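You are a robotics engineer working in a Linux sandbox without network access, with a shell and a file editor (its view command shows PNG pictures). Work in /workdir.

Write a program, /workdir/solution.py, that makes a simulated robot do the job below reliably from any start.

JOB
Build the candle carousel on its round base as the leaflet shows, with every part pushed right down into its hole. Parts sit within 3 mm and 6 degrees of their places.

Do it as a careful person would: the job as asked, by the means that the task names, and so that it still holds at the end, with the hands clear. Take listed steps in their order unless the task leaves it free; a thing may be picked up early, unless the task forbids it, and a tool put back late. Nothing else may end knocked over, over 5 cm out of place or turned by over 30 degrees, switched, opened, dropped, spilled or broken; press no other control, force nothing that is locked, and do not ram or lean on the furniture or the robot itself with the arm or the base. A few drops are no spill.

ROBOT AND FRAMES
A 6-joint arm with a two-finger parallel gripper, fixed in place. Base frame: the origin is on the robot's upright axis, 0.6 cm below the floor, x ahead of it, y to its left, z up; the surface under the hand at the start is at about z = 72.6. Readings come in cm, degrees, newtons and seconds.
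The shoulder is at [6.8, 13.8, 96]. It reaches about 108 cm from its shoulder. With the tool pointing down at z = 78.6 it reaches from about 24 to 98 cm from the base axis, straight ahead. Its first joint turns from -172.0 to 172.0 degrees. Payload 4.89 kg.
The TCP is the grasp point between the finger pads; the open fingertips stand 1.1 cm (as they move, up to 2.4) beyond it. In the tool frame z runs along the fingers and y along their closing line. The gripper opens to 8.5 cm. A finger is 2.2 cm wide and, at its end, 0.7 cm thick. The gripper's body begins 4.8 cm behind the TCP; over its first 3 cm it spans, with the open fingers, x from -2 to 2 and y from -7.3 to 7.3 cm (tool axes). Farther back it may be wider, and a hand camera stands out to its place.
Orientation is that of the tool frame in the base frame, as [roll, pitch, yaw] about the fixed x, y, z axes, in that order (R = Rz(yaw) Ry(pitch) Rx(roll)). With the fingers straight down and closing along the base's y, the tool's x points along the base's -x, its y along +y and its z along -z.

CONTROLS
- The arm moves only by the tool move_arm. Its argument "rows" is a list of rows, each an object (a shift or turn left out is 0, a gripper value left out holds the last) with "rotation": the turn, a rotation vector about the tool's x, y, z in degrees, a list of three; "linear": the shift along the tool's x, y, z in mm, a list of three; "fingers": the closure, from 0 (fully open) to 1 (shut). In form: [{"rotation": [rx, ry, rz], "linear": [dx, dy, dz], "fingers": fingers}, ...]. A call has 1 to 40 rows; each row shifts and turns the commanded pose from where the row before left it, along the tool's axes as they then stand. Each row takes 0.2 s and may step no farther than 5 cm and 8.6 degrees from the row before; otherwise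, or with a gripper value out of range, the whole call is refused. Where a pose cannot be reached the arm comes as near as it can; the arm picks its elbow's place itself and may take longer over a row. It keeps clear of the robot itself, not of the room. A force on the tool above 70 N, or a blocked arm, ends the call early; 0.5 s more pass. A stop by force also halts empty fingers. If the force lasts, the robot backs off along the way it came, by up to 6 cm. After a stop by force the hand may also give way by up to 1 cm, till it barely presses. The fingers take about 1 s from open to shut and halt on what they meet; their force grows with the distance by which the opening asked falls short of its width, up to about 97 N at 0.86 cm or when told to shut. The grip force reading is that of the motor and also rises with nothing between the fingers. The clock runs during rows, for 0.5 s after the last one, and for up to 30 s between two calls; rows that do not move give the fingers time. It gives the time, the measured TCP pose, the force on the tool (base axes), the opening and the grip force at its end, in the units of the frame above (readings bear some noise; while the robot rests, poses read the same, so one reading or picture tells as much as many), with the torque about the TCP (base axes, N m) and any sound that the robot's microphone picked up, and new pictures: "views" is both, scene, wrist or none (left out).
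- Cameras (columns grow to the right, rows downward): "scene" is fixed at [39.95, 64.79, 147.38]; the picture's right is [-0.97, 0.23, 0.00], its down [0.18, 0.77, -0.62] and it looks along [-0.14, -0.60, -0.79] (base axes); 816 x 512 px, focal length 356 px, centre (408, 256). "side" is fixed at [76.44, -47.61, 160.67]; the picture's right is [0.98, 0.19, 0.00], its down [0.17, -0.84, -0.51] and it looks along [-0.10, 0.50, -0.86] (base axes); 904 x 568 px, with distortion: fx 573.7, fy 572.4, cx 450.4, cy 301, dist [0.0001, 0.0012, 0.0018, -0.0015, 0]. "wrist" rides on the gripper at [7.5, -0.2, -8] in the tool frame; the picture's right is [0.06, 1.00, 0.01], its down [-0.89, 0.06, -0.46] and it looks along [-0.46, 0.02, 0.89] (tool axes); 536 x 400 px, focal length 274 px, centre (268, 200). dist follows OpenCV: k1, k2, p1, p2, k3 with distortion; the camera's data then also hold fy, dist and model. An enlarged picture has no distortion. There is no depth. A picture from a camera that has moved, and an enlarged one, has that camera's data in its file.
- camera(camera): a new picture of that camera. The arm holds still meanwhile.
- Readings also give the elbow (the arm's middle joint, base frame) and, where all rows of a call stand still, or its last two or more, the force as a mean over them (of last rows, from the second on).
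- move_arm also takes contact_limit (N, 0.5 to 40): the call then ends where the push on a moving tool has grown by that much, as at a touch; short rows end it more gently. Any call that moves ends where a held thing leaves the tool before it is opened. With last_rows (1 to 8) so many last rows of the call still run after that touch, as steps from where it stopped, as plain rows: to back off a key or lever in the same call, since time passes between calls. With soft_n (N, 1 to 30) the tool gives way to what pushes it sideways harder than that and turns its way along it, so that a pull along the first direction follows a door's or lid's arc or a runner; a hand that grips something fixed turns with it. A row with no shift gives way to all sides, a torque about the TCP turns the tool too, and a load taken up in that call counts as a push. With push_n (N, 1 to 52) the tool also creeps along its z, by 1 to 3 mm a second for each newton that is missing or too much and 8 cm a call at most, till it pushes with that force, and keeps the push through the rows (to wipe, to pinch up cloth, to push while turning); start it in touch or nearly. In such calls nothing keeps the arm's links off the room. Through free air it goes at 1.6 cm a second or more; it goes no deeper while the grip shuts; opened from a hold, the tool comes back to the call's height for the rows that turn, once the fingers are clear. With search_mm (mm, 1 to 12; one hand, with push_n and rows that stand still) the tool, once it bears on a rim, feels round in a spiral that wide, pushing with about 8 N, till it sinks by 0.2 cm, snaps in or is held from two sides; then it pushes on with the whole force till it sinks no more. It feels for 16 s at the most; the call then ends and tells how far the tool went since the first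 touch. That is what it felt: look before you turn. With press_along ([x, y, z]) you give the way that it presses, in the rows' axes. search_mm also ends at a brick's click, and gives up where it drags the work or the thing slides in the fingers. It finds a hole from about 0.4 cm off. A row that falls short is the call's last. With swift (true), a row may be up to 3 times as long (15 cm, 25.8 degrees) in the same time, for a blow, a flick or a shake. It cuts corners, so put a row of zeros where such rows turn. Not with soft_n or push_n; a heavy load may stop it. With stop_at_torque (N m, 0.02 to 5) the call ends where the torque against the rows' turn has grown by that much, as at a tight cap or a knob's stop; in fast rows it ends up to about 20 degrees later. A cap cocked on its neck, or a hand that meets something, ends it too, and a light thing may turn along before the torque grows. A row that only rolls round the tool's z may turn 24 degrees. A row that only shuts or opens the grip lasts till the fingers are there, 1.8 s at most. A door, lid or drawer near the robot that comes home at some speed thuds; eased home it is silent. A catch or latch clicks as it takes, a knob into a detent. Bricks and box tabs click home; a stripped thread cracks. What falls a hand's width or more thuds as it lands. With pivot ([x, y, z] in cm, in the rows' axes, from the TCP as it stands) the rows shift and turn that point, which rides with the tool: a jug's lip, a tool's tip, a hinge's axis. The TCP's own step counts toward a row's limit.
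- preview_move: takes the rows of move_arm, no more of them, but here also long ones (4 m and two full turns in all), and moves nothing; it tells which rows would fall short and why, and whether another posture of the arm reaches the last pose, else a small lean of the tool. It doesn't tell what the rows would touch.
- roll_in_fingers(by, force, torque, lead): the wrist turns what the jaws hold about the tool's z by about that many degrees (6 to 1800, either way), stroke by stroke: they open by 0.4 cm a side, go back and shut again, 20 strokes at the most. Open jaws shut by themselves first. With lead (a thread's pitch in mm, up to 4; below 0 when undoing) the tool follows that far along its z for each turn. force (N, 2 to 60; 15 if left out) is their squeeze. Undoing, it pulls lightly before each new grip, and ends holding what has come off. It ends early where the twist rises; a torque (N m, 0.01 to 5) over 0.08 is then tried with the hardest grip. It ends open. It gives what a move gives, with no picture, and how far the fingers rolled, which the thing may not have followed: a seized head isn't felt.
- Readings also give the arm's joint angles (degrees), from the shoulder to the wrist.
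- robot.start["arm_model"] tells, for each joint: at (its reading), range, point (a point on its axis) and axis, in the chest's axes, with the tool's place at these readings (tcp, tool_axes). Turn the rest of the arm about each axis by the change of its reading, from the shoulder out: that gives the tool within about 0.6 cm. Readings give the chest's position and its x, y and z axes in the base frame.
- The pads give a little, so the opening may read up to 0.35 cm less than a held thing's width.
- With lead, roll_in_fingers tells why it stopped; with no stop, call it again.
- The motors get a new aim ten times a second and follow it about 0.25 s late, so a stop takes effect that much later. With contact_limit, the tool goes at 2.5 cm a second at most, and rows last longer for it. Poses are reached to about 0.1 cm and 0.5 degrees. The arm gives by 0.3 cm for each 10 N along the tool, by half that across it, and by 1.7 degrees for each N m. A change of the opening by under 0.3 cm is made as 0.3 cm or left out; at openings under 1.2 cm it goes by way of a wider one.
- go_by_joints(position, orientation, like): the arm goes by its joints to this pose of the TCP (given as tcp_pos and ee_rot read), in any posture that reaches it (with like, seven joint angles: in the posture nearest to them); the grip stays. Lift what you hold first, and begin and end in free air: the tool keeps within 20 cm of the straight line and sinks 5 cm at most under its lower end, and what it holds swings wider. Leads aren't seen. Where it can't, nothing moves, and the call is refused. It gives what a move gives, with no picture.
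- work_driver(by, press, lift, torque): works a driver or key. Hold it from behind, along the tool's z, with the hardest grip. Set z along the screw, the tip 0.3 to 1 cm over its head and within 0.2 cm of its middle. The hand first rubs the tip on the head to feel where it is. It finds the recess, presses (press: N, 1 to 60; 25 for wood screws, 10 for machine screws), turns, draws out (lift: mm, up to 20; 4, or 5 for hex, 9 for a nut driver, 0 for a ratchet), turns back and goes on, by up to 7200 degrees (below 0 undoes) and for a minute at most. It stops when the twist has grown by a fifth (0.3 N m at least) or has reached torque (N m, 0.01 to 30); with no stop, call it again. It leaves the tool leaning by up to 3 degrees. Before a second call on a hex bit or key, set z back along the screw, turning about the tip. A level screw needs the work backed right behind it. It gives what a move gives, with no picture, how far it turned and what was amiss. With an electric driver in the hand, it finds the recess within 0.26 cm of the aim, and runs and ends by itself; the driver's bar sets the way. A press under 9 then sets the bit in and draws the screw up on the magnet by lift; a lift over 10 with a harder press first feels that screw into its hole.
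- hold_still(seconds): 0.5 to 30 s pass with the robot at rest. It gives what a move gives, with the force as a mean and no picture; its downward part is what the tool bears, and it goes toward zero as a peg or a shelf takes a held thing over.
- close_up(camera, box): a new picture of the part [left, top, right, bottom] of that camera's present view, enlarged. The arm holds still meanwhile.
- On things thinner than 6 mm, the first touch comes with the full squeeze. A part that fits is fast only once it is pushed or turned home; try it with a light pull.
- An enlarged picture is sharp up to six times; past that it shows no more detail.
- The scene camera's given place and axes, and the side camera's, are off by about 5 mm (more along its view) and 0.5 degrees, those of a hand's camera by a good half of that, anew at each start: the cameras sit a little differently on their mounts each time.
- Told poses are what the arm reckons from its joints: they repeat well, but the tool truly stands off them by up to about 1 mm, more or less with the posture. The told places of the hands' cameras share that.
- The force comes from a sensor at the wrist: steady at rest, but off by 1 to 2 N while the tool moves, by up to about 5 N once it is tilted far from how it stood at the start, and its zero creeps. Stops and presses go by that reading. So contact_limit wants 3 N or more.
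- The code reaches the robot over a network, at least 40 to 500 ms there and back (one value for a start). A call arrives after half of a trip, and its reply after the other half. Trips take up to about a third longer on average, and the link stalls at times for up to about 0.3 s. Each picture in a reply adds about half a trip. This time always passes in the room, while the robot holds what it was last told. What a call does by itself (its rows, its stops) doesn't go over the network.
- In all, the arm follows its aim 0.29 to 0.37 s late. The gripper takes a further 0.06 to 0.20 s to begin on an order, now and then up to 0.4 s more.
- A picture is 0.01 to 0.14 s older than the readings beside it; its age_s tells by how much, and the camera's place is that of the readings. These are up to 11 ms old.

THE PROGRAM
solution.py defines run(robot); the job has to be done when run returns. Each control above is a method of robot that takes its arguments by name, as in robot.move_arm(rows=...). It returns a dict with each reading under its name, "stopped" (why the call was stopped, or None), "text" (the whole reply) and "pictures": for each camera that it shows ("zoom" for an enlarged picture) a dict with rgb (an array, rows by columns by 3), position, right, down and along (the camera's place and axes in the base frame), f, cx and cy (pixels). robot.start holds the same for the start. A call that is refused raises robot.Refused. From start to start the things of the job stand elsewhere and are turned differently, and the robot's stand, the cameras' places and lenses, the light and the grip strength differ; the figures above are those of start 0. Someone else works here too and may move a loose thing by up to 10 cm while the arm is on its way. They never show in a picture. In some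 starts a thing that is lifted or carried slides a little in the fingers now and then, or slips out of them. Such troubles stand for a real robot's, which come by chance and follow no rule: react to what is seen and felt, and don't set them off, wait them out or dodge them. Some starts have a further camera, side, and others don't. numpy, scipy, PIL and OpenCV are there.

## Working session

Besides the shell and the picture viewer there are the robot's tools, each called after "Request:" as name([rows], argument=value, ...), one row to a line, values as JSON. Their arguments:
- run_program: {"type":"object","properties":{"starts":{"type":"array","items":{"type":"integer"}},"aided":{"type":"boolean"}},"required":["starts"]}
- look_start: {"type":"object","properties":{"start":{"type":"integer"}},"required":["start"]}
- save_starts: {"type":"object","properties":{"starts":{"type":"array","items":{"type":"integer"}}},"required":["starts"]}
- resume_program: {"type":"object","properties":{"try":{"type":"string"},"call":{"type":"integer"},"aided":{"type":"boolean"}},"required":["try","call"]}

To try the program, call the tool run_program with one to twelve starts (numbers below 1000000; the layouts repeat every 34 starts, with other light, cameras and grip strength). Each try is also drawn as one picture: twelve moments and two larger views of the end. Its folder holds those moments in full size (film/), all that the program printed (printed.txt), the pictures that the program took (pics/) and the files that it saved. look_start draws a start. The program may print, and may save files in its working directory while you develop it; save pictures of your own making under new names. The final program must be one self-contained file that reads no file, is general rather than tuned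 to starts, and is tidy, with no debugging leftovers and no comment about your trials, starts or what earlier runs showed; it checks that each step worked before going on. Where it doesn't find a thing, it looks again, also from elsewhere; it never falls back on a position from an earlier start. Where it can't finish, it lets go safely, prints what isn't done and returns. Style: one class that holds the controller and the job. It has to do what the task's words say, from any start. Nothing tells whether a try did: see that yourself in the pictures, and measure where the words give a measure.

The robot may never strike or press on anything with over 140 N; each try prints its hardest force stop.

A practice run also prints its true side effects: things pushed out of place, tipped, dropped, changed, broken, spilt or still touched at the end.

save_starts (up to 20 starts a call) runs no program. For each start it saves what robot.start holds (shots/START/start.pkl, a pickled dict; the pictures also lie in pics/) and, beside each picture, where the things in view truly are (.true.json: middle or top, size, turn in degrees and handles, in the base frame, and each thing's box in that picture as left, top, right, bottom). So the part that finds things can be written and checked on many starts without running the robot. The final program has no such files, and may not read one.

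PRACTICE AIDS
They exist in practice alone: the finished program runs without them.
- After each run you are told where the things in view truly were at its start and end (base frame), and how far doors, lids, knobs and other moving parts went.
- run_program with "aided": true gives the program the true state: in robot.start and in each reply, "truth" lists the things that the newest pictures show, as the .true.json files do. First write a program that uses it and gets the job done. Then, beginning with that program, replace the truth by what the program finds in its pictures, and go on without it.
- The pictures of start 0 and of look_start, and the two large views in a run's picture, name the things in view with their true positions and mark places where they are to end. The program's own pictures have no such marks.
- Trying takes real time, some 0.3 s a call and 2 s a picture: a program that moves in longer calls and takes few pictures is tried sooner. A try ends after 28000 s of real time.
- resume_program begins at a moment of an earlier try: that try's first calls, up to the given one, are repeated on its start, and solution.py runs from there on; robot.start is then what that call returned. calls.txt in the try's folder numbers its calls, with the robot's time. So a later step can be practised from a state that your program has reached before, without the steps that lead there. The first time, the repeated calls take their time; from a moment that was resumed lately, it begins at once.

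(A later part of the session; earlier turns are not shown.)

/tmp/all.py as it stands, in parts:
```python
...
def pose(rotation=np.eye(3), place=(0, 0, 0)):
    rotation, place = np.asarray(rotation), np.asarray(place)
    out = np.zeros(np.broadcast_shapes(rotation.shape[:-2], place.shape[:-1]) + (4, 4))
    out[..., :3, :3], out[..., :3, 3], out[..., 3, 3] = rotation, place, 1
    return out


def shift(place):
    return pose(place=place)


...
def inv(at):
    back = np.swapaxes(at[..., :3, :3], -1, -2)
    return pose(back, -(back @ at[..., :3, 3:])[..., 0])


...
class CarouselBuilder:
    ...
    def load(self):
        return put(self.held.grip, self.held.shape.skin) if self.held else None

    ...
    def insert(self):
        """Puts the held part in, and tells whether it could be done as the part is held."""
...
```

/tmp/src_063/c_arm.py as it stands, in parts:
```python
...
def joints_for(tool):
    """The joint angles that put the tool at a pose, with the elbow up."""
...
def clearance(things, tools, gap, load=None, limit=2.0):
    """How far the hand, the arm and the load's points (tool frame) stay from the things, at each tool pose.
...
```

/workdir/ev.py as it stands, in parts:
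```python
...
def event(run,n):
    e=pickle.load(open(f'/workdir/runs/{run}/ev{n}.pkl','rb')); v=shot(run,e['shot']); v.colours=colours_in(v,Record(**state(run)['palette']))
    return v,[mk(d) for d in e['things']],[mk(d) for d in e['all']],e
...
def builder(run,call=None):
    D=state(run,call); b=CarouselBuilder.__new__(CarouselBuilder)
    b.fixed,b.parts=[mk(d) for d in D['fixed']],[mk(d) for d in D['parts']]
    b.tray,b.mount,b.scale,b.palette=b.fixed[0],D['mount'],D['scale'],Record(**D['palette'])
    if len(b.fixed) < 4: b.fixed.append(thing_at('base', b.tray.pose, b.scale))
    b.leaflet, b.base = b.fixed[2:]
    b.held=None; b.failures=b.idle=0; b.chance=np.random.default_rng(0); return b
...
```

View /workdir/v/a.png

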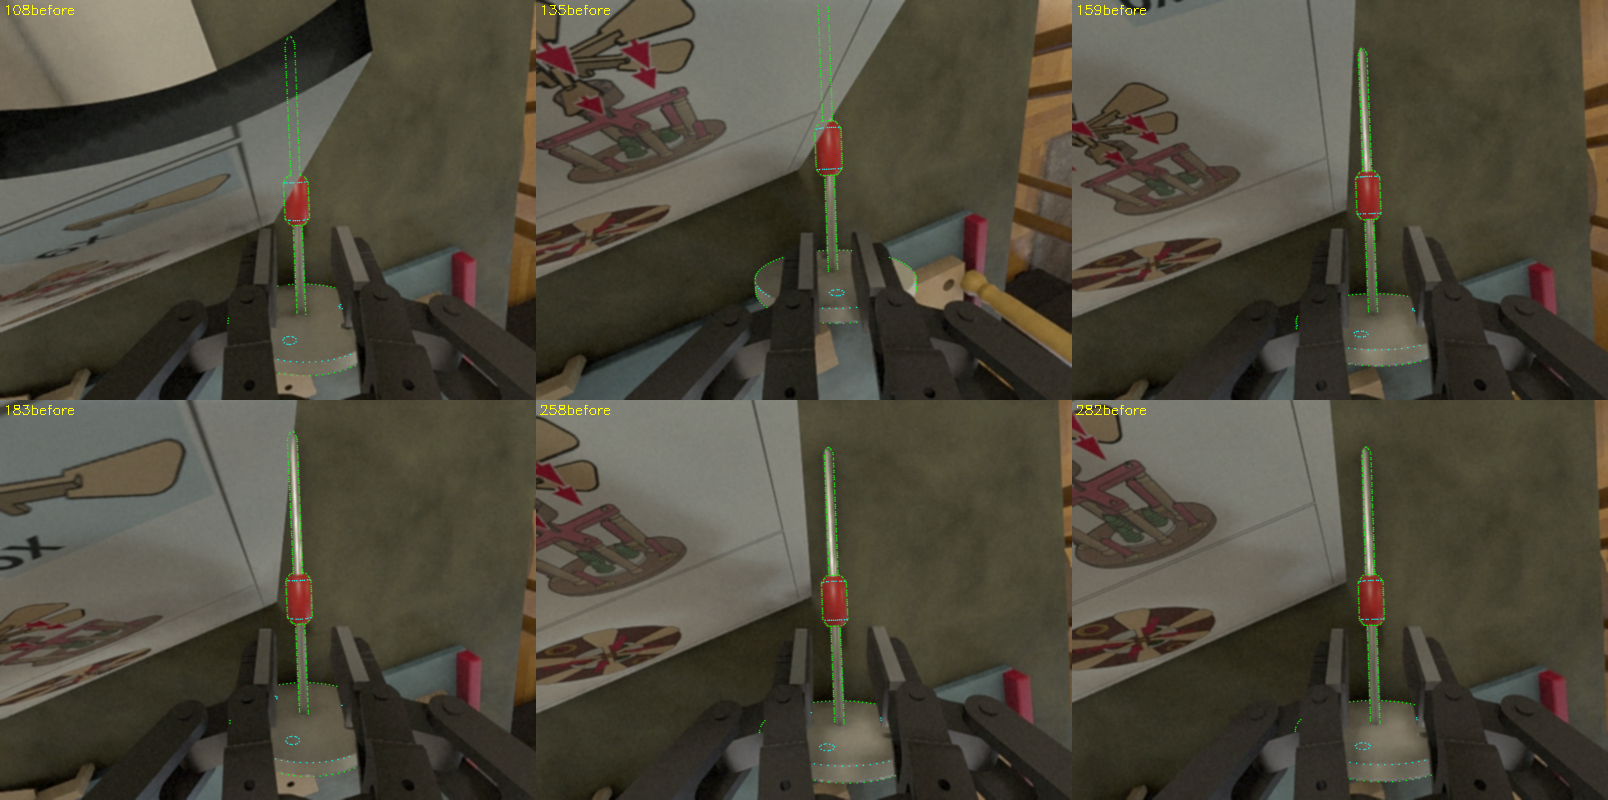

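```bash
cd /workdir && cat src/c_arm.py src/b_things.py; cat > /tmp/q.py <<'E'
import sys; sys.path.insert(0,'/workdir')
from ev import *
run='063_start8041'
b=builder(run,503)
print('tray',b.tray.pose[:3,3],b.scale, 'leaflet in tray', (inv(b.tray.pose)@b.leaflet.pose)[:3])
for p in b.parts:
    if p.kind=='turntable': print((inv(b.tray.pose)@p.pose)[:3], p.pose[:3,3])
for n in (108,135,159,183,210,234,258,282):
    v,th,al,e=event(run,n)
    a=pickle.load(open(f'/workdir/runs/{run}/shot{e["shot"]}.pkl','rb'))
    T=a['tool']
    print(n,T[:3,3],T[:3,2],T[:3,0],[ (k, np.round(clearance([t for t in b.fixed if t.kind==k], T@shift(np.arange(0,7)[:,None]*Z), a['gap'],None,3),2)) for k in ('leaflet',)], joints_for(T))
    print([ (t['name'],t['centre'],t.get('turn')) for t in a['truth'] if 'leaf' in t['name'] or 'turnt' in t['name']])
E
python3 /tmp/q.py
```

```text
# ---------------------------------------------------------------- the arm

FULL_GAP = 8.52
SHOULDER, UPPER_ARM, FOREARM, SIDESTEP, WRIST, HAND = np.array([6.0, 0.0, 96.0]), 42.5, 39.2, 13.4, 10.0, 24.2
JOINT_LOW, JOINT_HIGH = np.array([-110, -60, 14, -55, 25, -168]), np.array([110, 105, 150, 262, 155, 168])


def joints_for(tool):
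    """The joint angles that put the tool at a pose, with the elbow up."""
    x, z = tool[..., :3, 0], tool[..., :3, 2]
    wrist = tool[..., :3, 3] - HAND * z - SHOULDER
    first = np.arctan2(wrist[..., 1], wrist[..., 0]) - np.arcsin(
        SIDESTEP / np.maximum(np.hypot(wrist[..., 0], wrist[..., 1]), SIDESTEP))
    ahead = np.stack([np.cos(first), np.sin(first), 0 * first], -1)
    left = np.cross(Z, ahead)
    link = unit(np.cross(z, left))
    knee = wrist - WRIST * link
    out, up = np.sum(knee * ahead, -1), knee[..., 2]
    third = np.arccos(np.clip((out ** 2 + up ** 2 - UPPER_ARM ** 2 - FOREARM ** 2) / (2 * UPPER_ARM * FOREARM), -1, 1))
    second = np.arctan2(out, up) - np.arctan2(FOREARM * np.sin(third), UPPER_ARM + FOREARM * np.cos(third))
    fourth = second + third + np.pi / 2 - np.arctan2(np.sum(link * ahead, -1), link[..., 2])
    fourth = (fourth + 1.35) % (2 * np.pi) - 1.35
    fifth = np.arccos(np.clip(np.sum(z * left, -1), -1, 1))
    sixth = np.arctan2(np.sum(np.cross(x, link) * z, -1), -np.sum(link * x, -1))
    return np.degrees(np.stack([first, second, third, fourth, fifth, sixth], -1))


def joint_room(joints):
    """Degrees to the nearest joint limit."""
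    return np.minimum(joints - JOINT_LOW, JOINT_HIGH - joints).min(-1)


def arm_at(joints):
    """The tool's pose at those joint angles, and points along the arm's links."""
    first, second, third, fourth, fifth, sixth = np.moveaxis(np.radians(joints), -1, 0)[..., None]
    ahead, left = np.cos(first) * X + np.sin(first) * Y, np.cos(first) * Y - np.sin(first) * X
    leaning = lambda by: np.sin(by) * ahead + np.cos(by) * Z
    elbow = SHOULDER + UPPER_ARM * leaning(second)
    knee = elbow + FOREARM * leaning(second + third)
    link = leaning(second + third + np.pi / 2 - fourth)
    wrist = knee + SIDESTEP * left + WRIST * link
    z = np.cos(fifth) * left + np.sin(fifth) * np.cross(left, link)
    x = -np.cos(sixth) * link - np.sin(sixth) * np.cross(z, link)
    points = [elbow + (knee - elbow) * share for share in (0.2, 0.4, 0.6, 0.8, 1)]
    points += [knee + 7 * left, wrist - 12 * link, wrist - 6 * link, wrist - 2 * z, wrist + 4 * z]
    return pose(np.stack([x, np.cross(z, x), z], -1), wrist + HAND * z), np.stack(points, -2)


def fingertip(gap):
    """How far the fingertips stand beyond the TCP."""
    return np.sqrt(5.7 ** 2 - (gap / 2 - 0.55) ** 2) - 3.3


def closure(gap):
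    return float(np.clip(1 - gap / FULL_GAP, 0, 1))


def ball_grid(xs, first, last, count, radius):
    """Balls (x, y, z, radius) at each x, along a line between two points (y, z)."""
    return [(x, y, z, radius) for x in xs for y, z in np.linspace(first, last, count)]


@lru_cache(None)
def finger_balls(gap):
    """Balls that fill the fingers at that opening, in the tool's frame."""
    half, tip = gap / 2, fingertip(gap)
    joint = (np.interp(gap, [0, 2.5, 8.5], [5.7, 6.1, 6.45]), np.interp(gap, [0, 2.5, 8.5], [-6.5, -7.2, -9]))
    balls = np.array(
        ball_grid(np.linspace(-0.8, 0.8, 4), (half + 0.33, tip - 0.3), (half + 0.33, tip - 3.5), 8, 0.33)
        + ball_grid(np.linspace(-0.98, 0.98, 5), (half + 0.12, tip - 0.12), (half + 0.53, tip - 0.12), 2, 0.12)
        + ball_grid((-0.98, 0.98), (half + 0.12, tip - 0.55), (half + 0.12, tip - 3.7), 8, 0.12)
        + ball_grid((-0.3, 0.3), (half + 0.8, tip - 1.2), (half + 0.8, tip - 4.0), 4, 0.55)
        + ball_grid((-1.3, 0, 1.3), (half + 0.75, tip - 4.6), (1.3, -8), 5, 0.7)
        + ball_grid((-1.1, 0, 1.1), (half + 2.35, tip - 5.1), joint, 5, 0.8))
    return np.vstack([balls, balls * [1, -1, 1, 1]])


@lru_cache(None)
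def hand_balls(gap):
    """Balls that fill the whole hand with its camera."""
    return np.vstack([finger_balls(gap), ball_grid((-0.6, 0.6), (-1.2, -6.6), (1.2, -6.6), 2, 1.8),
                      ball_grid((0,), (-4.2, -9), (4.2, -9), 5, 2.3), ball_grid((0,), (0, -12), (0, -18), 4, 4.3),
                      ball_grid((-3.9,), (-1.3, -9.5), (1.3, -9.5), 2, 1.9),
                      ball_grid((-3.9,), (-1.3, -11.5), (1.3, -11.5), 2, 1.9),
                      [(8.1, 0, -9.9, 2.2), (5.4, 0, -11.5, 2.0), (7.5, 0, -12.3, 1.8), (2.2, 0, -9.3, 1.8)]])


def clearance(things, tools, gap, load=None, limit=2.0):
    """How far the hand, the arm and the load's points (tool frame) stay from the things, at each tool pose.

    Whatever lies farther from the fingertips counts as somewhat larger than it is.
    """
    balls = hand_balls(round(gap, 1))
    points, radii = balls[:, :3], balls[:, 3] + np.interp(balls[:, 2], [-12, -1.5], [0.6, 0])
    if load is not None:
        points, radii = np.vstack([points, load]), np.r_[radii, np.zeros(len(load))]
    links = arm_at(joints_for(tools))[1]
    points, radii = np.concatenate([put(tools, points), links], -2), np.r_[radii, np.full(links.shape[-2], 6.5)]
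    return (distance_to(things, points, radii + limit) - radii).min(-1)


def joint_line(start, end, step, degrees):
    """Tool poses along a straight line between two sets of joint angles, no farther apart than that."""
    shares = np.linspace(0, 1, 41)
    poses = arm_at(start + (end - start) * shares[:, None])[0]
    hops = inv(poses[:-1]) @ poses[1:]
    run = np.r_[0, np.cumsum(np.maximum(np.linalg.norm(hops[:, :3, 3], axis=1) / step,
                                        np.degrees(np.linalg.norm(rotvec(hops), axis=1)) / degrees) + 1e-9)]
    shares = np.interp(np.linspace(0, run[-1], int(run[-1]) + 2)[1:], run, shares)
    return arm_at(start + (end - start) * shares[:, None])[0]


def straight_line(start, end, step, degrees=4.0):
    way, twist = end[:3, 3] - start[:3, 3], rotvec(inv(start) @ end)
    count = int(max(np.linalg.norm(way) / step, np.degrees(np.linalg.norm(twist)) / degrees)) + 1
    shares = np.arange(1, count + 1)[:, None] / count
    return shift(way * shares) @ start @ pose(spin(twist * shares))


def routes(things, start, end, gap, load):
    """Clear ways between two tool poses as lists of joint angles, low and short ones first."""
    ends = np.stack([start, end])
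    first, last = joints_for(ends)
    free = clearance(things, ends, gap, load)
    chance, lowest = np.random.default_rng(0), ends[:, 2, 3].min()

    def raised(tool, level, aside=0.0):
        moved = shift(max(level - tool[2, 3], 0) * Z + aside * chance.normal(size=3) * [1, 1, 0.3]) @ tool
        joints = joints_for(moved) + aside * chance.normal(size=6) * [0, 0, 0, 1, 1, 2]
        return np.clip(joints, JOINT_LOW + [0, 0, 10, 0, 0, 0], JOINT_HIGH)

    def clear(a, b, sag, overlap):
        poses = joint_line(a, b, 0.4, 1.4)
        gone = poses[:, None, :3, 3] - ends[:, :3, 3]
        checked = (np.arange(len(poses)) % 3 == 0) | (np.linalg.norm(gone, axis=2) < 4 - 2 * free).any(1)
        poses, gone = poses[checked], gone[checked]
        wanted = np.minimum((free + 0.12 * np.linalg.norm(gone, axis=2)).min(1), 1.8) - 0.3
        wanted = np.maximum(wanted, -overlap - (np.linalg.norm(gone, axis=2).min(1) < 0.7))
        if sag:
            sunk = shift(-np.clip(np.linalg.norm(gone[..., :2], axis=2).min(1)[:, None] - 2, 0, sag) * Z) @ poses
            if np.any(distance_to(things, put(sunk, load), 2.0).min(1) < wanted):
                return False
        return np.all(clearance(things, poses, gap, load) >= wanted)

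    plain = [[]] + [[raised(tool, lowest + rise) for tool in ends] for rise in range(4, 44, 4)]
    winding = [[raised(tool, lowest + rise, 7.0) for tool in ends] for rise in np.tile(np.linspace(5, 40, 30), 3)]
    # A load may slide or tip in the fingers, so it is carried higher than it needs to be where that can be done.
    sags = [0] if load is None else [4.0, 0]
    for sag, overlap, vias in [*product(sags, [0.15], plain), *product([0], [np.inf], plain + winding)]:
        stops = [first, *vias, last]
        if all(clear(a, b, sag, overlap) for a, b in zip(stops, stops[1:])):
            yield stops


def rows_along(start, poses):
    """The rows of move_arm that lead from a tool pose through those that follow."""
    hops = inv(np.concatenate([start[None], poses[:-1]])) @ poses
    return [{"linear": (10 * hop[:3, 3]).tolist(), "rotation": np.degrees(rotvec(hop)).tolist()} for hop in hops]


# ---------------------------------------------------------------- the things of the job, at their nominal size

COLOURS = ("dark", "blue", "wood", "brown", "red", "green", "white", "brass", "steel", "pale")
ORDER = {"turntable": 1, "tree": 3, "pillar": 4, "cross": 1, "candle": 4, "hub": 1, "vane": 6}
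TABLE, BASE_TOP, BOSS_TOP, CUP_TOP, DISC_TOP, SHAFT_TOP, HUB_TOP = -0.87, 1.6, 2.25, 3.33, 2.08, 20.0, 2.65
PILLAR_HOLES, CUPS, TREE_HOLES = ring(6.8, 4, 45, BASE_TOP), ring(9, 4, 0, CUP_TOP), ring(3.2, 3, 0, DISC_TOP)
RACK_HOLES = np.array(list(product((5.22, 11.5), (-26.15, -31.7), [1.6])))
SLOTS = turn(Z, np.arange(6) * 60) @ shift([1.55, 0, HUB_TOP])
# For each part: what holds it and where, how deep it goes in, the depth that shows it has entered, and the push (N).
SEATS = {kind: Record(holder=holder, at=at, depth=depth, entered=entered, push=push) for
         kind, holder, at, depth, entered, push in [
             ("turntable", "base", shift([(BOSS_TOP - 1.32) * Z]) @ turn(Z, 60), 1.32, 0.6, 12),
             ("tree", "turntable", shift(TREE_HOLES - 0.7 * Z), 0.7, 0.42, 8),
             ("pillar", "base", shift(PILLAR_HOLES - 1.3 * Z), 1.3, 0.6, 16),
             ("cross", "base", shift([14.57 * Z]) @ turn(Z, 45), 6.36, 0.22, 24),
             ("candle", "base", shift(CUPS - 1.56 * Z), 1.56, 0.6, 16),
             ("hub", "turntable", shift([18.23 * Z]) @ turn(Z, 30), 1.77, 0.7, 14),
             ("vane", "hub", SLOTS, 1.3, 0.7, 7)]}
BLADE, LEAFLET_LEAN = shift(0.6 * Z) @ turn(X, 30), turn(Y, 28)
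TABLE_TOP = np.array(list(product(np.linspace(-23, 42, 20), np.linspace(-37, 64, 28), [TABLE])))


@lru_cache(None)
def model(kind):
    if kind in ("kit", "tray", "base"):
        tray = [box("blue", -21, 17, -36.45, 36.45, TABLE, 0),
                box("red", -21, 17, 34.75, 35.9, 0, 1.58), box("red", -21, 17, -35.9, -34.75, 0, 1.58),
                box("wood", -18.1, -15.35, -6.25, 9.25, 0, 1.0), box("wood", -17.2, -8.2, 14.7, 17.7, 0, 1.4),
                box("wood", 4.3, 13.3, 14.7, 17.7, 0, 1.4), box("wood", -18.4, 14.5, 21.57, 23.95, 0, 2.2),
                box("wood", 3.4, 13.27, -33.45, -24.4, 0, 1.6), box("wood", 8.3, 12.7, -19.55, -15.2, 0, 1.6)]
        cup = [(1.1, BASE_TOP), (1.7, 1.83), (1.04, 1.86), (1.04, 3.0), (1.12, CUP_TOP)]
        base = [turned("brown", [(10.8, 0), (10.96, 0.15), (10.96, 1.45), (10.9, BASE_TOP)]),
                turned("brass", [(1.58, BASE_TOP), (1.5, BOSS_TOP)]),
                *(turned("brass", cup, shift(place)) for place in ring(9, 4))]
        holes = [rim(ring(0.66, 32) + hole) for hole in PILLAR_HOLES] + [rim(ring(0.835, 32) + hole) for hole in CUPS]
        holes.append(rim(ring(0.455, 24, 0, BOSS_TOP)))
        return shape(tray) if kind == "tray" else shape(tray + base if kind == "kit" else base, holes)
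    if kind == "unseen":
        return shape([box("dark", -25, 26, -40, 42, 0, 20.5)])
    if kind == "room":
        return shape([box("dark", -28, 60, -44, 90, -6, TABLE), box("dark", -30, 50, -90, -46, -6, 18),
                      box("dark", -30, 7, 49, 90, TABLE, 55), box("dark", -30, 50, 74, 90, TABLE, 55)])
    if kind == "leaflet":
        return shape([box("white", 0, 0.2, -21.1, 21.1, 0, 31.2, LEAFLET_LEAN)])
    if kind == "turntable":
        return shape([turned("red", [(0.5, 8.3), (0.8, 8.68), (0.8, 11.08), (0.5, 11.5)]),
                      turned("white", [(4.99, 1.32), (4.99, DISC_TOP)]),
                      turned("steel", [(0.1, 0), (0.295, 0.4), (0.295, 19.6), (0.1, SHAFT_TOP)])],
                     [rim(ring(0.395, 24) + hole) for hole in TREE_HOLES])
    if kind == "tree":
        return shape([turned("green", [(1.3, 1.3), (1.3, 2.2), (0.82, 2.7), (1.0, 2.7), (1.0, 3.6), (0.55, 4.1),
                                       (0.7, 4.1), (0.7, 4.73), (0.05, 6.12)]),
                      turned("wood", [(0.2, 0), (0.35, 0.2), (0.35, 0.7)]),
                      turned("brown", [(0.74, 0.7), (0.74, 1.3)])])
    if kind == "pillar":
        return shape([turned("wood", [(0.42, 0), (0.6, 0.3), (0.6, 1.3), (1.12, 1.3), (1.12, 2.1), (0.75, 2.8),
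                                      (0.9, 3.4), (0.75, 4), (0.9, 4.7), (0.9, 11.25), (0.74, 12), (0.91, 12.6),
                                      (0.72, 13.2), (0.9, 13.6), (0.9, 14.3), (0.4, 14.3), (0.4, 15.5), (0.13, 16)])])
    if kind == "cross":
        bar = rounded([(-8, -1.09, 0.82), (8, -1.09, 0.82), (8, 1.09, 0.82), (-8, 1.09, 0.82)])
        return shape([slab("red", bar, 0.03, 0.97, turn(Z, yaw)) for yaw in (0, 90)],
                     [rim(ring(0.467, 24) + hole) for hole in ring(6.8, 4, 0, 0.97)] + [rim(ring(0.357, 24, 0, 0.97))])
    if kind == "candle":
        return shape([turned("red", [(0.6, 0), (0.695, 0.18), (0.69, 2.5), (0.6, 7.31), (0.235, 7.96)]),
                      turned("white", [(0.06, 7.96), (0.06, 8.66)])])
    if kind == "hub":
        mouth = [(-0.418, -0.318, 0), (0.418, -0.318, 0), (0.418, 0.318, 0), (-0.418, 0.318, 0)]
        return shape([turned("brown", [(2.2, 0), (2.36, 0.15), (2.36, HUB_TOP)]),
                      turned("brass", [(0.41, HUB_TOP), (0.59, 3.1), (0.545, 3.42), (0.09, 4.2)])],
                     [rim(put(slot, mouth)) for slot in SLOTS])
    blade = rounded([(3.4, -1.1, 0), (9.8, -2.6, 1.2), (9.8, 2.6, 1.2), (3.4, 1.1, 0)])
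    peg = [(-0.3, 0), (-0.3, -1.1), (-0.18, -1.3), (0.18, -1.3), (0.3, -1.1), (0.3, 0)]
    return shape([slab("wood", blade, -0.13, 0.13, BLADE), box("wood", -0.395, 4.2, -0.395, 0.395, 0.015, 1.185),
                  slab("wood", peg, -0.395, 0.395, pose(np.stack([Y, Z, X], 1)))])


def bulk_of(kind):
    """The middle of a part's main body."""
    return model(kind).solids[0].skin.mean(0)


def seats_of(kind, scale):
    return pose(SEATS[kind].at[:, :3, :3], SEATS[kind].at[:, :3, 3] * scale)


def at_rest(kind, holder, seat):
    """The pose of a part in its seat. A vane droops a little."""
    return holder.pose @ seat @ turn(Y, 4.0 * (kind == "vane"))


def thing_at(kind, at, scale=1.0):
    return Record(kind=kind, shape=resized(model(kind), scale), pose=at, seat=None, proud=0.0, pushes=0)
tray [64.415 19.699 73.425] 0.9414174813963698 leaflet in tray [[ 1.     0.003  0.    16.388]
 [-0.003  1.     0.    15.762]
 [ 0.     0.     1.    -0.87 ]]
[[ -0.079   0.346   0.935  17.238]
 [  0.546   0.8    -0.25  -18.37 ]
 [ -0.834   0.491  -0.253   4.135]] [89.179 15.077 77.56 ]
108 [96.43 19.57 82.13] [ 0.19  -0.174 -0.966] [0.893 0.439 0.096] [('leaflet', array([3., 3., 3., 3., 3., 3., 3.]))] [  6.839  69.112  31.69  110.632 101.291 160.336]
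[('carousel turntable', [97.7, 18.4, 75.1], None)]
135 [93.06 19.32 82.45] [ 0.231 -0.295 -0.927] [0.874 0.481 0.065] [('leaflet', array([2.2 , 2.28, 2.12, 2.  , 1.91, 1.87, 1.87]))] [  8.993  62.503  46.335 119.925 109.121 159.03 ]
[('carousel turntable', [97.7, 18.4, 75.2], None)]
159 [95.22 19.01 82.54] [ 0.324 -0.095 -0.941] [0.853 0.459 0.247] [('leaflet', array([3., 3., 3., 3., 3., 3., 3.]))] [  5.503  60.922  50.767 130.079  97.201 157.762]
[('carousel turntable', [97.7, 18.4, 75.2], None)]
183 [96.38 19.54 82.1 ] [ 0.17  -0.164 -0.972] [0.898 0.432 0.084] [('leaflet', array([3., 3., 3., 3., 3., 3., 3.]))] [  6.628  69.799  29.866 108.412 100.528 160.659]
[('carousel turntable', [97.7, 18.4, 75.2], None)]
210 [96.03 17.67 82.05] [ 0.238  0.116 -0.964] [0.9   0.347 0.264] [('leaflet', array([3., 3., 3., 3., 3., 3., 3.]))] [  0.991  62.521  46.288 122.781  83.569 160.505]
[('carousel turntable', [97.7, 18.4, 75.2], None)]
234 [95.36 19.01 81.83] [ 0.32  -0.085 -0.944] [0.855 0.455 0.249] [('leaflet', array([3., 3., 3., 3., 3., 3., 3.]))] [  5.323  61.587  50.401 130.189  96.554 157.921]
[('carousel turntable', [97.7, 18.4, 75.2], None)]
258 [95.52 18.89 81.82] [ 0.315 -0.078 -0.946] [0.858 0.449 0.249] [('leaflet', array([3., 3., 3., 3., 3., 3., 3.]))] [  5.106  61.834  49.767 129.557  96.054 158.121]
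[('carousel turntable', [97.7, 18.4, 75.2], None)]
282 [95.46 18.93 81.86] [ 0.317 -0.075 -0.946] [0.855 0.455 0.25 ] [('leaflet', array([3., 3., 3., 3., 3., 3., 3.]))] [  5.091  61.654  50.121 129.862  95.889 157.736]
[('carousel turntable', [97.7, 18.4, 75.2], None)]
```

View /workdir/runs/063_start8041/film.png

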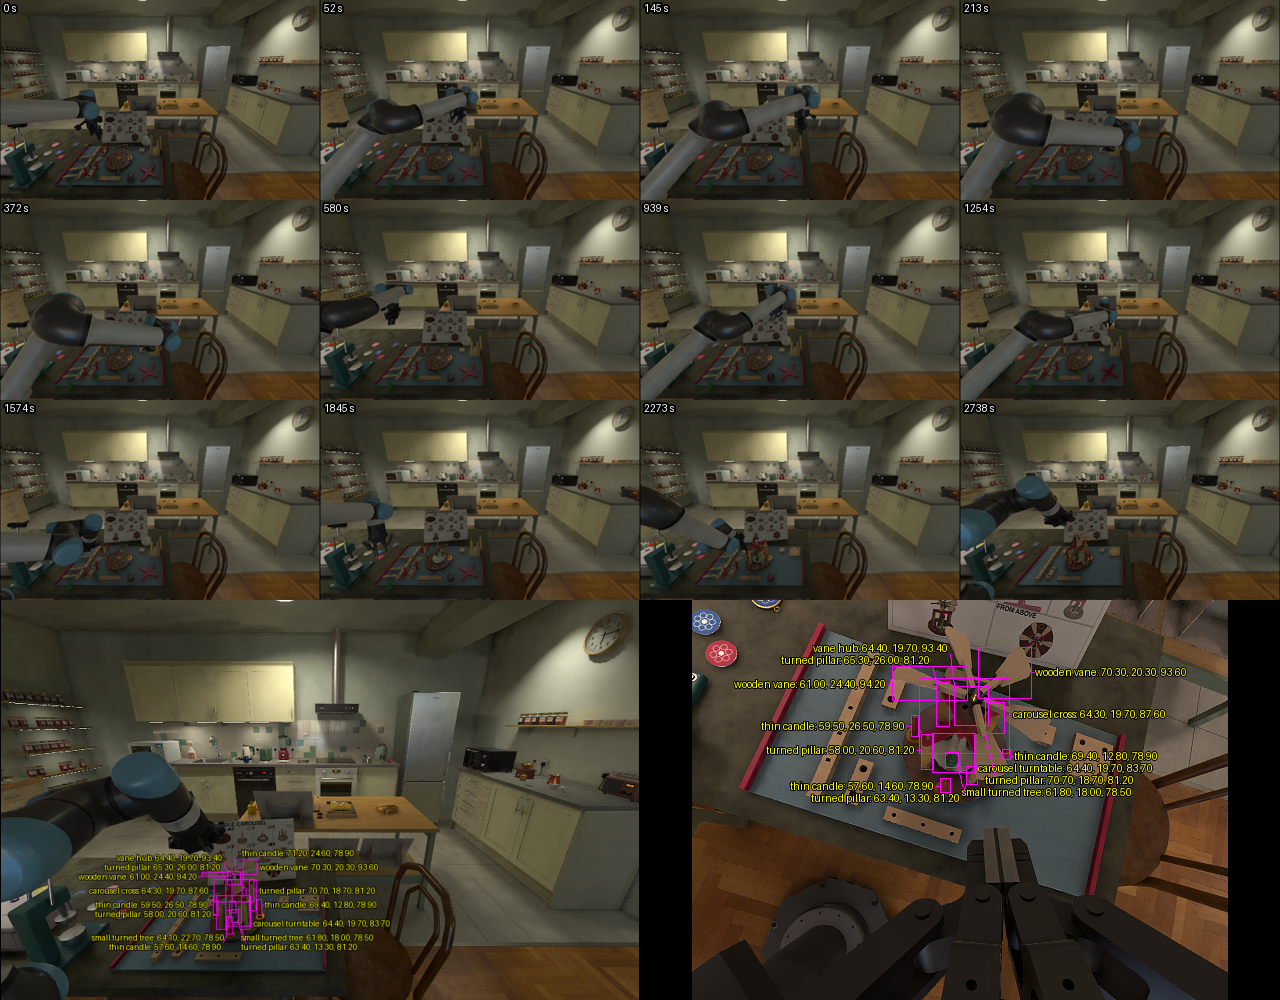

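```bash
cd /workdir && cat src/e_finding.py
```

```text
# ---------------------------------------------------------------- finding things

UPRIGHT, ANYHOW, ON_RACK = range(3)


def finger_mask(view):
    """Where the hand hides the view."""
    mask = np.zeros(view.size[::-1], np.uint8)
    if view.tool is not None:
        balls = finger_balls(round(view.gap, 1))
        pixels, depth = project(view, put(view.tool, balls[:, :3]))
        for pixel, radius in zip(pixels.astype(int), (1.5 * balls[:, 3] + 0.1) * view.f / depth):
            cv2.circle(mask, pixel.tolist(), int(radius), 1, -1)
        mask[max(int(project(view, put(view.tool, -3.5 * Z))[0][1]), 0):] = 1
    return mask


def match_tray(views, height):
    """The tray's rough pose from the pattern of its cool and warm colours, and how well that fits."""
    grid = np.stack(np.meshgrid(np.arange(-20, 151), np.arange(-100, 101), [height], indexing="ij"), -1)[:, :, 0]
    total, count = np.zeros((2, *grid.shape[:2]), np.float32)
    for view in views:
        pixels, depth = project(view, grid)
        smooth = np.log(cv2.GaussianBlur(view.image, (0, 0), 1.5) + 8)
        seen = (framed(view, pixels) & (depth > 5) & (pick(finger_mask(view), pixels) == 0)).astype(np.float32)
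        cool = np.clip(pick(smooth[..., 2] - smooth[..., 0], pixels), -0.4, 0.4) * seen
        cool -= cv2.GaussianBlur(cool, (0, 0), 4) / (cv2.GaussianBlur(seen, (0, 0), 4) + 1e-6)
        total += np.clip(cool, -0.2, 0.2) * seen
        count += seen
    plan = total / np.maximum(count, 1)
    cells = np.stack(np.meshgrid(np.arange(-46, 47), np.arange(-46, 47), [0.0], indexing="ij"), -1)[:, :, 0]
    fixtures, best = [thing_at("kit", np.eye(4), 0.96)], (-1, None)
    for yaw in range(0, 360, 3):
        own = put(turn(Z, -yaw), cells)
        outside = distance_to(fixtures, own - 0.4 * Z, 5.0)
        blue = (outside < 0) & (distance_to(fixtures, own + 0.5 * Z, 1.0) > 0)
        pattern = blue - cv2.GaussianBlur(blue.astype(np.float32), (0, 0), 4)
        pattern = (np.clip(pattern, -0.3, 0.3) * (outside < 4)).astype(np.float32)
        scores = cv2.matchTemplate(plan, pattern, cv2.TM_CCORR) / np.abs(pattern).sum() / 0.2
        i, j = np.unravel_index(scores.argmax(), scores.shape)
        if scores[i, j] > best[0]:
            best = scores[i, j], shift(grid[i + 46, j + 46]) @ turn(Z, yaw)
    return best


def palette_of(views, tray):
    """How the bare table, the racks and the base look in this light (logarithms of red, green and blue)."""
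    line = np.linspace(-1, 1, 25)[:, None]
    spots = {"table": np.vstack([line * 30 * Y + [19, 0, TABLE], line * 15 * X + [0, 40, TABLE]]),
             "wood": line * 15 * X + [-2, 22.75, 2.2], "brown": ring(5, 24, 0, BASE_TOP)}
    palette = {}
    for name, points in spots.items():
        pixels = [project(view, put(tray.pose, points * tray.shape.scale))[0] for view in views]
        palette[name] = np.median(np.log(np.vstack([pick(view.image, own)[framed(view, own)]
                                                    for view, own in zip(views, pixels)]) + 4), 0)
    return Record(**palette)


def colours_in(view, palette):
    """For each colour of the parts, how surely each pixel shows it (0 to 255)."""
    def over(value, level, soft):
        return np.clip(0.5 + (value - level) / (2 * soft), 0, 1)

    r, g, b = np.moveaxis(np.log(view.image + 4) - palette.table, 2, 0)
    wood, brown, light = palette.wood - palette.table, palette.brown - palette.table, (r + g + b) / 3
    red = over(r - g, 0.52, 0.12)
    warm = over(r - b + light / 4, (wood[0] - wood[2] + wood.mean() / 4) / 2, 0.08) * (1 - red)
    plain = over(r - b, -0.27, 0.06) * (1 - over(r - b, 0.17, 0.08))
    dim = 1 - over(light, wood.mean() - 0.15, 0.2)
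    maps = {"red": red, "green": over(g - r, 0.2, 0.08) * over(g - b, -0.05, 0.08),
            "wood": np.maximum(warm * over(light, brown.mean() - 0.1, 0.25), 0.85 * plain * over(light, 0.5, 0.12)),
            "brown": over(r - g, (brown[0] - brown[1]) * 0.45, 0.05) * (1 - red) * dim,
            "white": plain * over(light, 0.35, 0.15), "pale": warm * over(light, brown.mean() + 0.3, 0.12)}
    return {COLOURS.index(name): (255 * value).astype(np.uint8) for name, value in maps.items()}


def covered(view, things):
    """Where the things' solids show in the view: a mask for each colour."""
    masks = {}
    for thing in things:
        for s in thing.shape.solids:
            if s.colour not in ("dark", "blue"):
                pixels, depth = project(view, put(thing.pose, s.skin * thing.shape.scale))
                if (depth > 3).sum() > 2:
                    hull = cv2.convexHull(pixels[depth > 3].round().astype(np.int32))
                    colour = "print" if thing.kind == "leaflet" else s.colour
                    mask = masks.setdefault(colour, np.zeros(view.size[::-1], np.uint8))
                    cv2.fillConvexPoly(mask, hull, 1)
                    cv2.polylines(mask, [hull], True, 1, int(0.3 * view.f / max(np.median(depth), 10)) + 3)
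    return masks


def evidence_for(colours, views, known, tray):
    """A function that tells, from -1 to 1, whether points show a colour that the known things don't account for."""
    alike = {"wood": ("wood", "brass", "red", "white"), "brown": ("wood", "brown", "brass", "red"),
             "white": ("white", "wood"), "red": ("red", "brass"), "green": ("green",)}
    maps = []
    for view in views:
        masks, free = covered(view, known), 1 - finger_mask(view)
        pixels, depth = project(view, put(tray.pose, TABLE_TOP))
        table, own = 0 * free, {}
        if any(depth > 2):
            cv2.fillConvexPoly(table, cv2.convexHull(pixels[depth > 2].astype(np.int32)), 1)
        for name in colours:
            value = view.colours[COLOURS.index(name)]
            if name == "wood":
                value = np.where(masks.get("brown", 0), view.colours[COLOURS.index("pale")], value)
            value = value / np.float32(127.5) - 1
            for other, mask in masks.items():
                value = np.where(mask, 0 if other in ("print", *alike[name]) else np.maximum(value, value / 2), value)
            own[name] = (value if name in ("red", "green") else np.where(table, value, np.minimum(value, 0))) * free
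        maps.append(own)

    def evidence(name, points):
        flat = points.reshape(-1, 3).astype(np.float32)
        total, count = np.zeros((2, len(flat)), np.float32)
        for view, own in zip(views, maps):
            x, y, z = view.eye[:3, :3].T.astype(np.float32) @ (flat - view.eye[:3, 3].astype(np.float32)).T
            z = np.maximum(z, 0.01) / float(view.f)
            u, v = x / z + float(view.centre[0] + 0.5), y / z + float(view.centre[1] + 0.5)
            inside = np.flatnonzero((u >= 0) & (u < view.size[0]) & (v >= 0) & (v < view.size[1]))
            value = own[name][v[inside].astype(int), u[inside].astype(int)]
            total[inside] += value
            count[inside] += np.maximum(np.abs(value), 0.25)
        return (total / (count + min(len(views) / 8, 1.0))).reshape(points.shape[:-1])
    return evidence


@lru_cache(None)
def probes(kind):
    """Points of a part with their colours and weights: a few deep inside, and pairs on both sides of its surface."""
    solids = model(kind).solids[:2 if kind in ("turntable", "cross", "vane") else 1]
    sizes = np.array([np.linalg.norm(s.high - s.low) for s in solids])
    core, shell = [], []
    for s, share in zip(solids, sizes / sizes.sum()):
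        points = s.skin[:round(50 * share)]
        edges = s.edges[np.linalg.norm(s.edges[:, :3] - points[:, None], axis=2).argmin(1)]
        inward = s.skin.mean(0) - points
        outward = unit(unit(edges[:, 6:9] + edges[:, 9:12]) - 0.5 * unit(inward))
        core.append((s.colour, (points + 0.3 * inward)[:round(10 * share)], share))
        shell += [(s.colour, points - 0.2 * outward, share), (s.colour, points + 0.6 * outward, -0.4 * share)]
    return core, shell


@lru_cache(None)
def turns_of(kind, stance):
    """The ways in which a part may be turned. Of one that lies across a rack, only an end may show."""
    upright = stance == UPRIGHT
    if stance == ON_RACK:
        yaw, along = np.array(list(product(range(0, 360, 5), (-6, -4.5, -3, 3, 4.5, 6)))).T
        return turn(Z, yaw) @ turn(Y, 90) @ shift(along[:, None] * Z)
    if kind == "vane":
        pitches, rolls = ([4], [0]) if upright else (range(-36, 37, 12), range(0, 360, 20))
        yaw, pitch, roll = np.array(list(product(range(0, 360, 10), pitches, rolls))).T
        return turn(Z, yaw) @ turn(Y, pitch) @ turn(X, roll)
    heights = np.linspace(1, -1, 400)[:1 if upright else 100 if kind == "cross" else 400]
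    leans = turn(Z, np.arange(len(heights)) * 137.5) @ turn(Y, np.degrees(np.arccos(heights)))
    return (leans[:, None] @ turn(Z, np.arange(0, 90 if kind == "cross" else 1, 9))).reshape(-1, 4, 4)


def colour_score(evidence, points, poses, scale):
    return sum(weight * evidence(name, put(poses, own * scale)).mean(-1) for name, own, weight in points)


def climb(score, poses, centre, reach, degrees, free):
    """Improves each pose by random steps that grow shorter."""
    chance = np.random.default_rng(0)
    for share in np.geomspace(1, 0.15, 9):
        steps = chance.normal(size=(len(poses), 24, 6)) * share * free * np.repeat([reach, np.radians(degrees)], 3)
        steps[:, 0] = 0
        trials = shift(steps[..., :3]) @ about(put(poses, centre)[:, None], pose(spin(steps[..., 3:]))) @ poses[:, None]
        scores = score(trials)
        poses = trials[np.arange(len(poses)), scores.argmax(1)]
    order = np.argsort(-scores.max(1))
    return poses[order], scores.max(1)[order]


def distinct(kind, poses, count, least):
    """The first so many poses that differ from those before them."""
    form = model(kind)
    marks = put(poses, {"vane": form.skin[:6], "cross": [0 * Z, 8 * Z]}.get(kind, [0 * Z, 2 * form.middle[2] * Z]))
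    left, chosen = np.arange(len(poses)), []
    while len(left) and len(chosen) < count:
        chosen.append(left[0])
        left = left[np.linalg.norm(marks[left] - marks[left[0]], axis=2).max(1) > least]
    return chosen


def match_holes(thing, views, others):
    """Turns the turntable or the hub about its axis till its holes lie on the dark spots in the views."""
    holes = {"turntable": TREE_HOLES, "hub": SLOTS[:, :3, 3]}.get(thing.kind)
    if holes is None:
        return
    poses = thing.pose @ turn(Z, np.arange(-180, 180, 6) / len(holes))
    spots = put(poses, (holes[:, None] + ring(0.25, 4, 45)).reshape(-1, 3) * thing.shape.scale).reshape(-1, 3)
    dark = np.zeros(len(spots))
    for view in views:
        pixels = project(view, spots)[0]
        seen = framed(view, pixels) & past_fingers(view, spots)
        seen &= in_sight([thing, *others], spots + 0.1 * thing.pose[:3, 2], view.eye[:3, 3])
        if seen.mean() > 0.15:
            light = np.log(pick(view.image, pixels[seen]).mean(1) + 4)
            dark[seen] += np.clip(np.percentile(light, 70) - light, 0, 0.7)
    thing.pose = poses[ndimage.gaussian_filter1d(dark.reshape(len(poses), -1).sum(1), 1.5, mode="wrap").argmax()]


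def showing(views, thing):
    marks = put(thing.pose, thing.shape.skin[:20])
    return [view for view in views if framed(view, project(view, marks)[0]).mean() > 0.3]


def in_colour(part, view):
    """The share of a part's surface that shows its own colour in the view."""
    values = [0.5]
    for name, own, weight in probes(part.kind)[1]:
        if weight > 0:
            points = put(part.pose, own * part.shape.scale)
            pixels = project(view, points)[0]
            seen = framed(view, pixels) & past_fingers(view, points)
            values += list(pick(view.colours[COLOURS.index(name)], pixels)[seen] / 255)
    return np.mean(values)


def overlaps(part, things):
    """Whether a part lies within the things, or is one of the parts in their holes seen once more."""
    core, middle = put(part.pose, probes(part.kind)[0][0][1] * part.shape.scale), put(part.pose, part.shape.middle)
    fellows = [thing for thing in things if thing.kind == part.kind and thing.seat is not None]
    return (any(np.linalg.norm(put(fellow.pose, part.shape.middle) - middle) < 1.2 for fellow in fellows)
            or bool(np.mean(distance_to(things, core, 1.0) < -0.03) > 0.45))


def find_parts(kind, count, stance, views, known, spots):
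    """Up to so many parts of a kind about those spots, besides the known things, of which the tray is the first."""
    (core, shell), turns, tray, found = probes(kind), turns_of(kind, stance), known[0], []
    scale, upright, floor = tray.shape.scale, stance == UPRIGHT, 1.4 * (stance == ON_RACK)
    free = np.array([1, 1, 1, stance == ANYHOW, stance == ANYHOW, 1])
    anchor, evidence, misses = bulk_of(kind) * scale, None, 0

    def score(poses):
        foot = put(inv(tray.pose) @ poses, model(kind).skin[:16] * scale)[..., 2].min(-1) - floor
        unlikely = np.interp(foot, [-4, TABLE, 0.2, 2, 9], [1, 0.06, 0, 0.1, 0.3])
        return colour_score(evidence, shell, poses, scale) - unlikely

    while len(found) < count and misses < (2 if upright else 8):
        if evidence is None:
            evidence = evidence_for({name for name, *_ in core}, views, known + found, tray)
            values = evidence(core[0][0], spots)
            spots, values = spots[values > 0.1], values[values > 0.1]
        if len(spots) < 3:
            break
        seeds = np.argsort(-values)[:6000]
        if len(seeds) * len(turns) > 200000:
            top = seeds[:1500]
            crowd = (np.linalg.norm(spots[top, None] - spots[top], axis=2) < 1.6) @ values[top] ** 3
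            away = np.linalg.norm(spots - spots[seeds[crowd.argmax()]], axis=1) * (not upright)
            seeds = np.argsort(away / model(kind).radius - values)[:200000 // len(turns)]
        poses = (shift(spots[seeds])[:, None] @ (turns @ shift(-anchor))).reshape(-1, 4, 4)
        poses = poses[np.argsort(-colour_score(evidence, core, poses, scale))[:3000]]
        poses = poses[np.argsort(-score(poses))]
        poses, scores = climb(score, poses[distinct(kind, poses, 20, 1.0 + upright)], anchor, 0.35, 7, free=free)
        trials = []
        for index in distinct(kind, poses, 6, 0.7):
            if scores[index] > max(scores[0] - 0.2, 0.05):
                trials += [thing_at(kind, poses[index] @ flip, scale) for flip in twins(kind, scale)[:2 - upright]]
        for trial in trials:
            trial.support = fit(trial, showing(views, trial)[-10:], known + found, 0.7).support
            trial.merit = (trial.support + 0.4 * score(trial.pose) - 0.02 * (trial.pose[2, 2] < -0.9)
                           - overlaps(trial, known + found))
        part = max(trials, key=lambda trial: trial.merit, default=None)
        DBG and print(kind, upright, scores[0].round(2), put(inv(tray.pose) @ poses[0], anchor).round(1), np.round([t.support for t in trials], 2), part and np.round([score(part.pose), angle(part.pose[:3, 2], Z)], 2))
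        if part and part.support > 0.35 and part.merit > 0.44 and (not upright or angle(part.pose[:3, 2], Z) < 6):
            found, evidence = found + [part], None
        else:
            others = np.linalg.norm(spots - put(poses[0], anchor), axis=1) > 3.5
            spots, values, misses = spots[others], values[others], misses + 1
    return found


def twins(kind, scale):
    """Turns after which a part looks nearly as before."""
    flips = {"vane": about(0.6 * scale * Z, turn(X, 180)), "pillar": about(8 * scale * Z, turn(X, 180)),
             "candle": about(3.85 * scale * Z, turn(X, 180)), "hub": about(1.32 * scale * Z, turn(X, 180))}
    return [np.eye(4), flips[kind]] if kind in flips else [np.eye(4)]


def find_leaflet(views, tray):
    """The leaflet, from where its lower and side edges stand out against the dark table."""
    x, y, yaw = np.array(list(product(np.arange(16, 32, 0.8), range(-16, 17), np.arange(-14, 15, 2.0)))).T
    poses = tray.pose @ shift(np.c_[x, y, 0 * x + TABLE]) @ turn(Z, yaw)
    border = [(0, y, 0) for y in np.linspace(-19, 19, 9)] + [(0, y, z) for y in (-21, 21) for z in (2, 5, 8)]
    inward = np.array([Z] * 9 + [Y] * 3 + [-Y] * 3) * 0.9
    evidence = evidence_for({"white"}, views, [tray], tray)
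    inner, outer = (evidence("white", put(poses @ LEAFLET_LEAN, border + step)) for step in (inward, -inward))
    leaflet = thing_at("leaflet", poses[(inner - outer).mean(1).argmax()])
    blank = [Record(**{**vars(view), "image": cv2.morphologyEx(view.image, cv2.MORPH_CLOSE, np.ones((11, 11))),
                       "grain": 4.0}) for view in views]
    fit(leaflet, blank, [], 1.5, (2, 2, 0, 0, 0, 4))
    return leaflet
```

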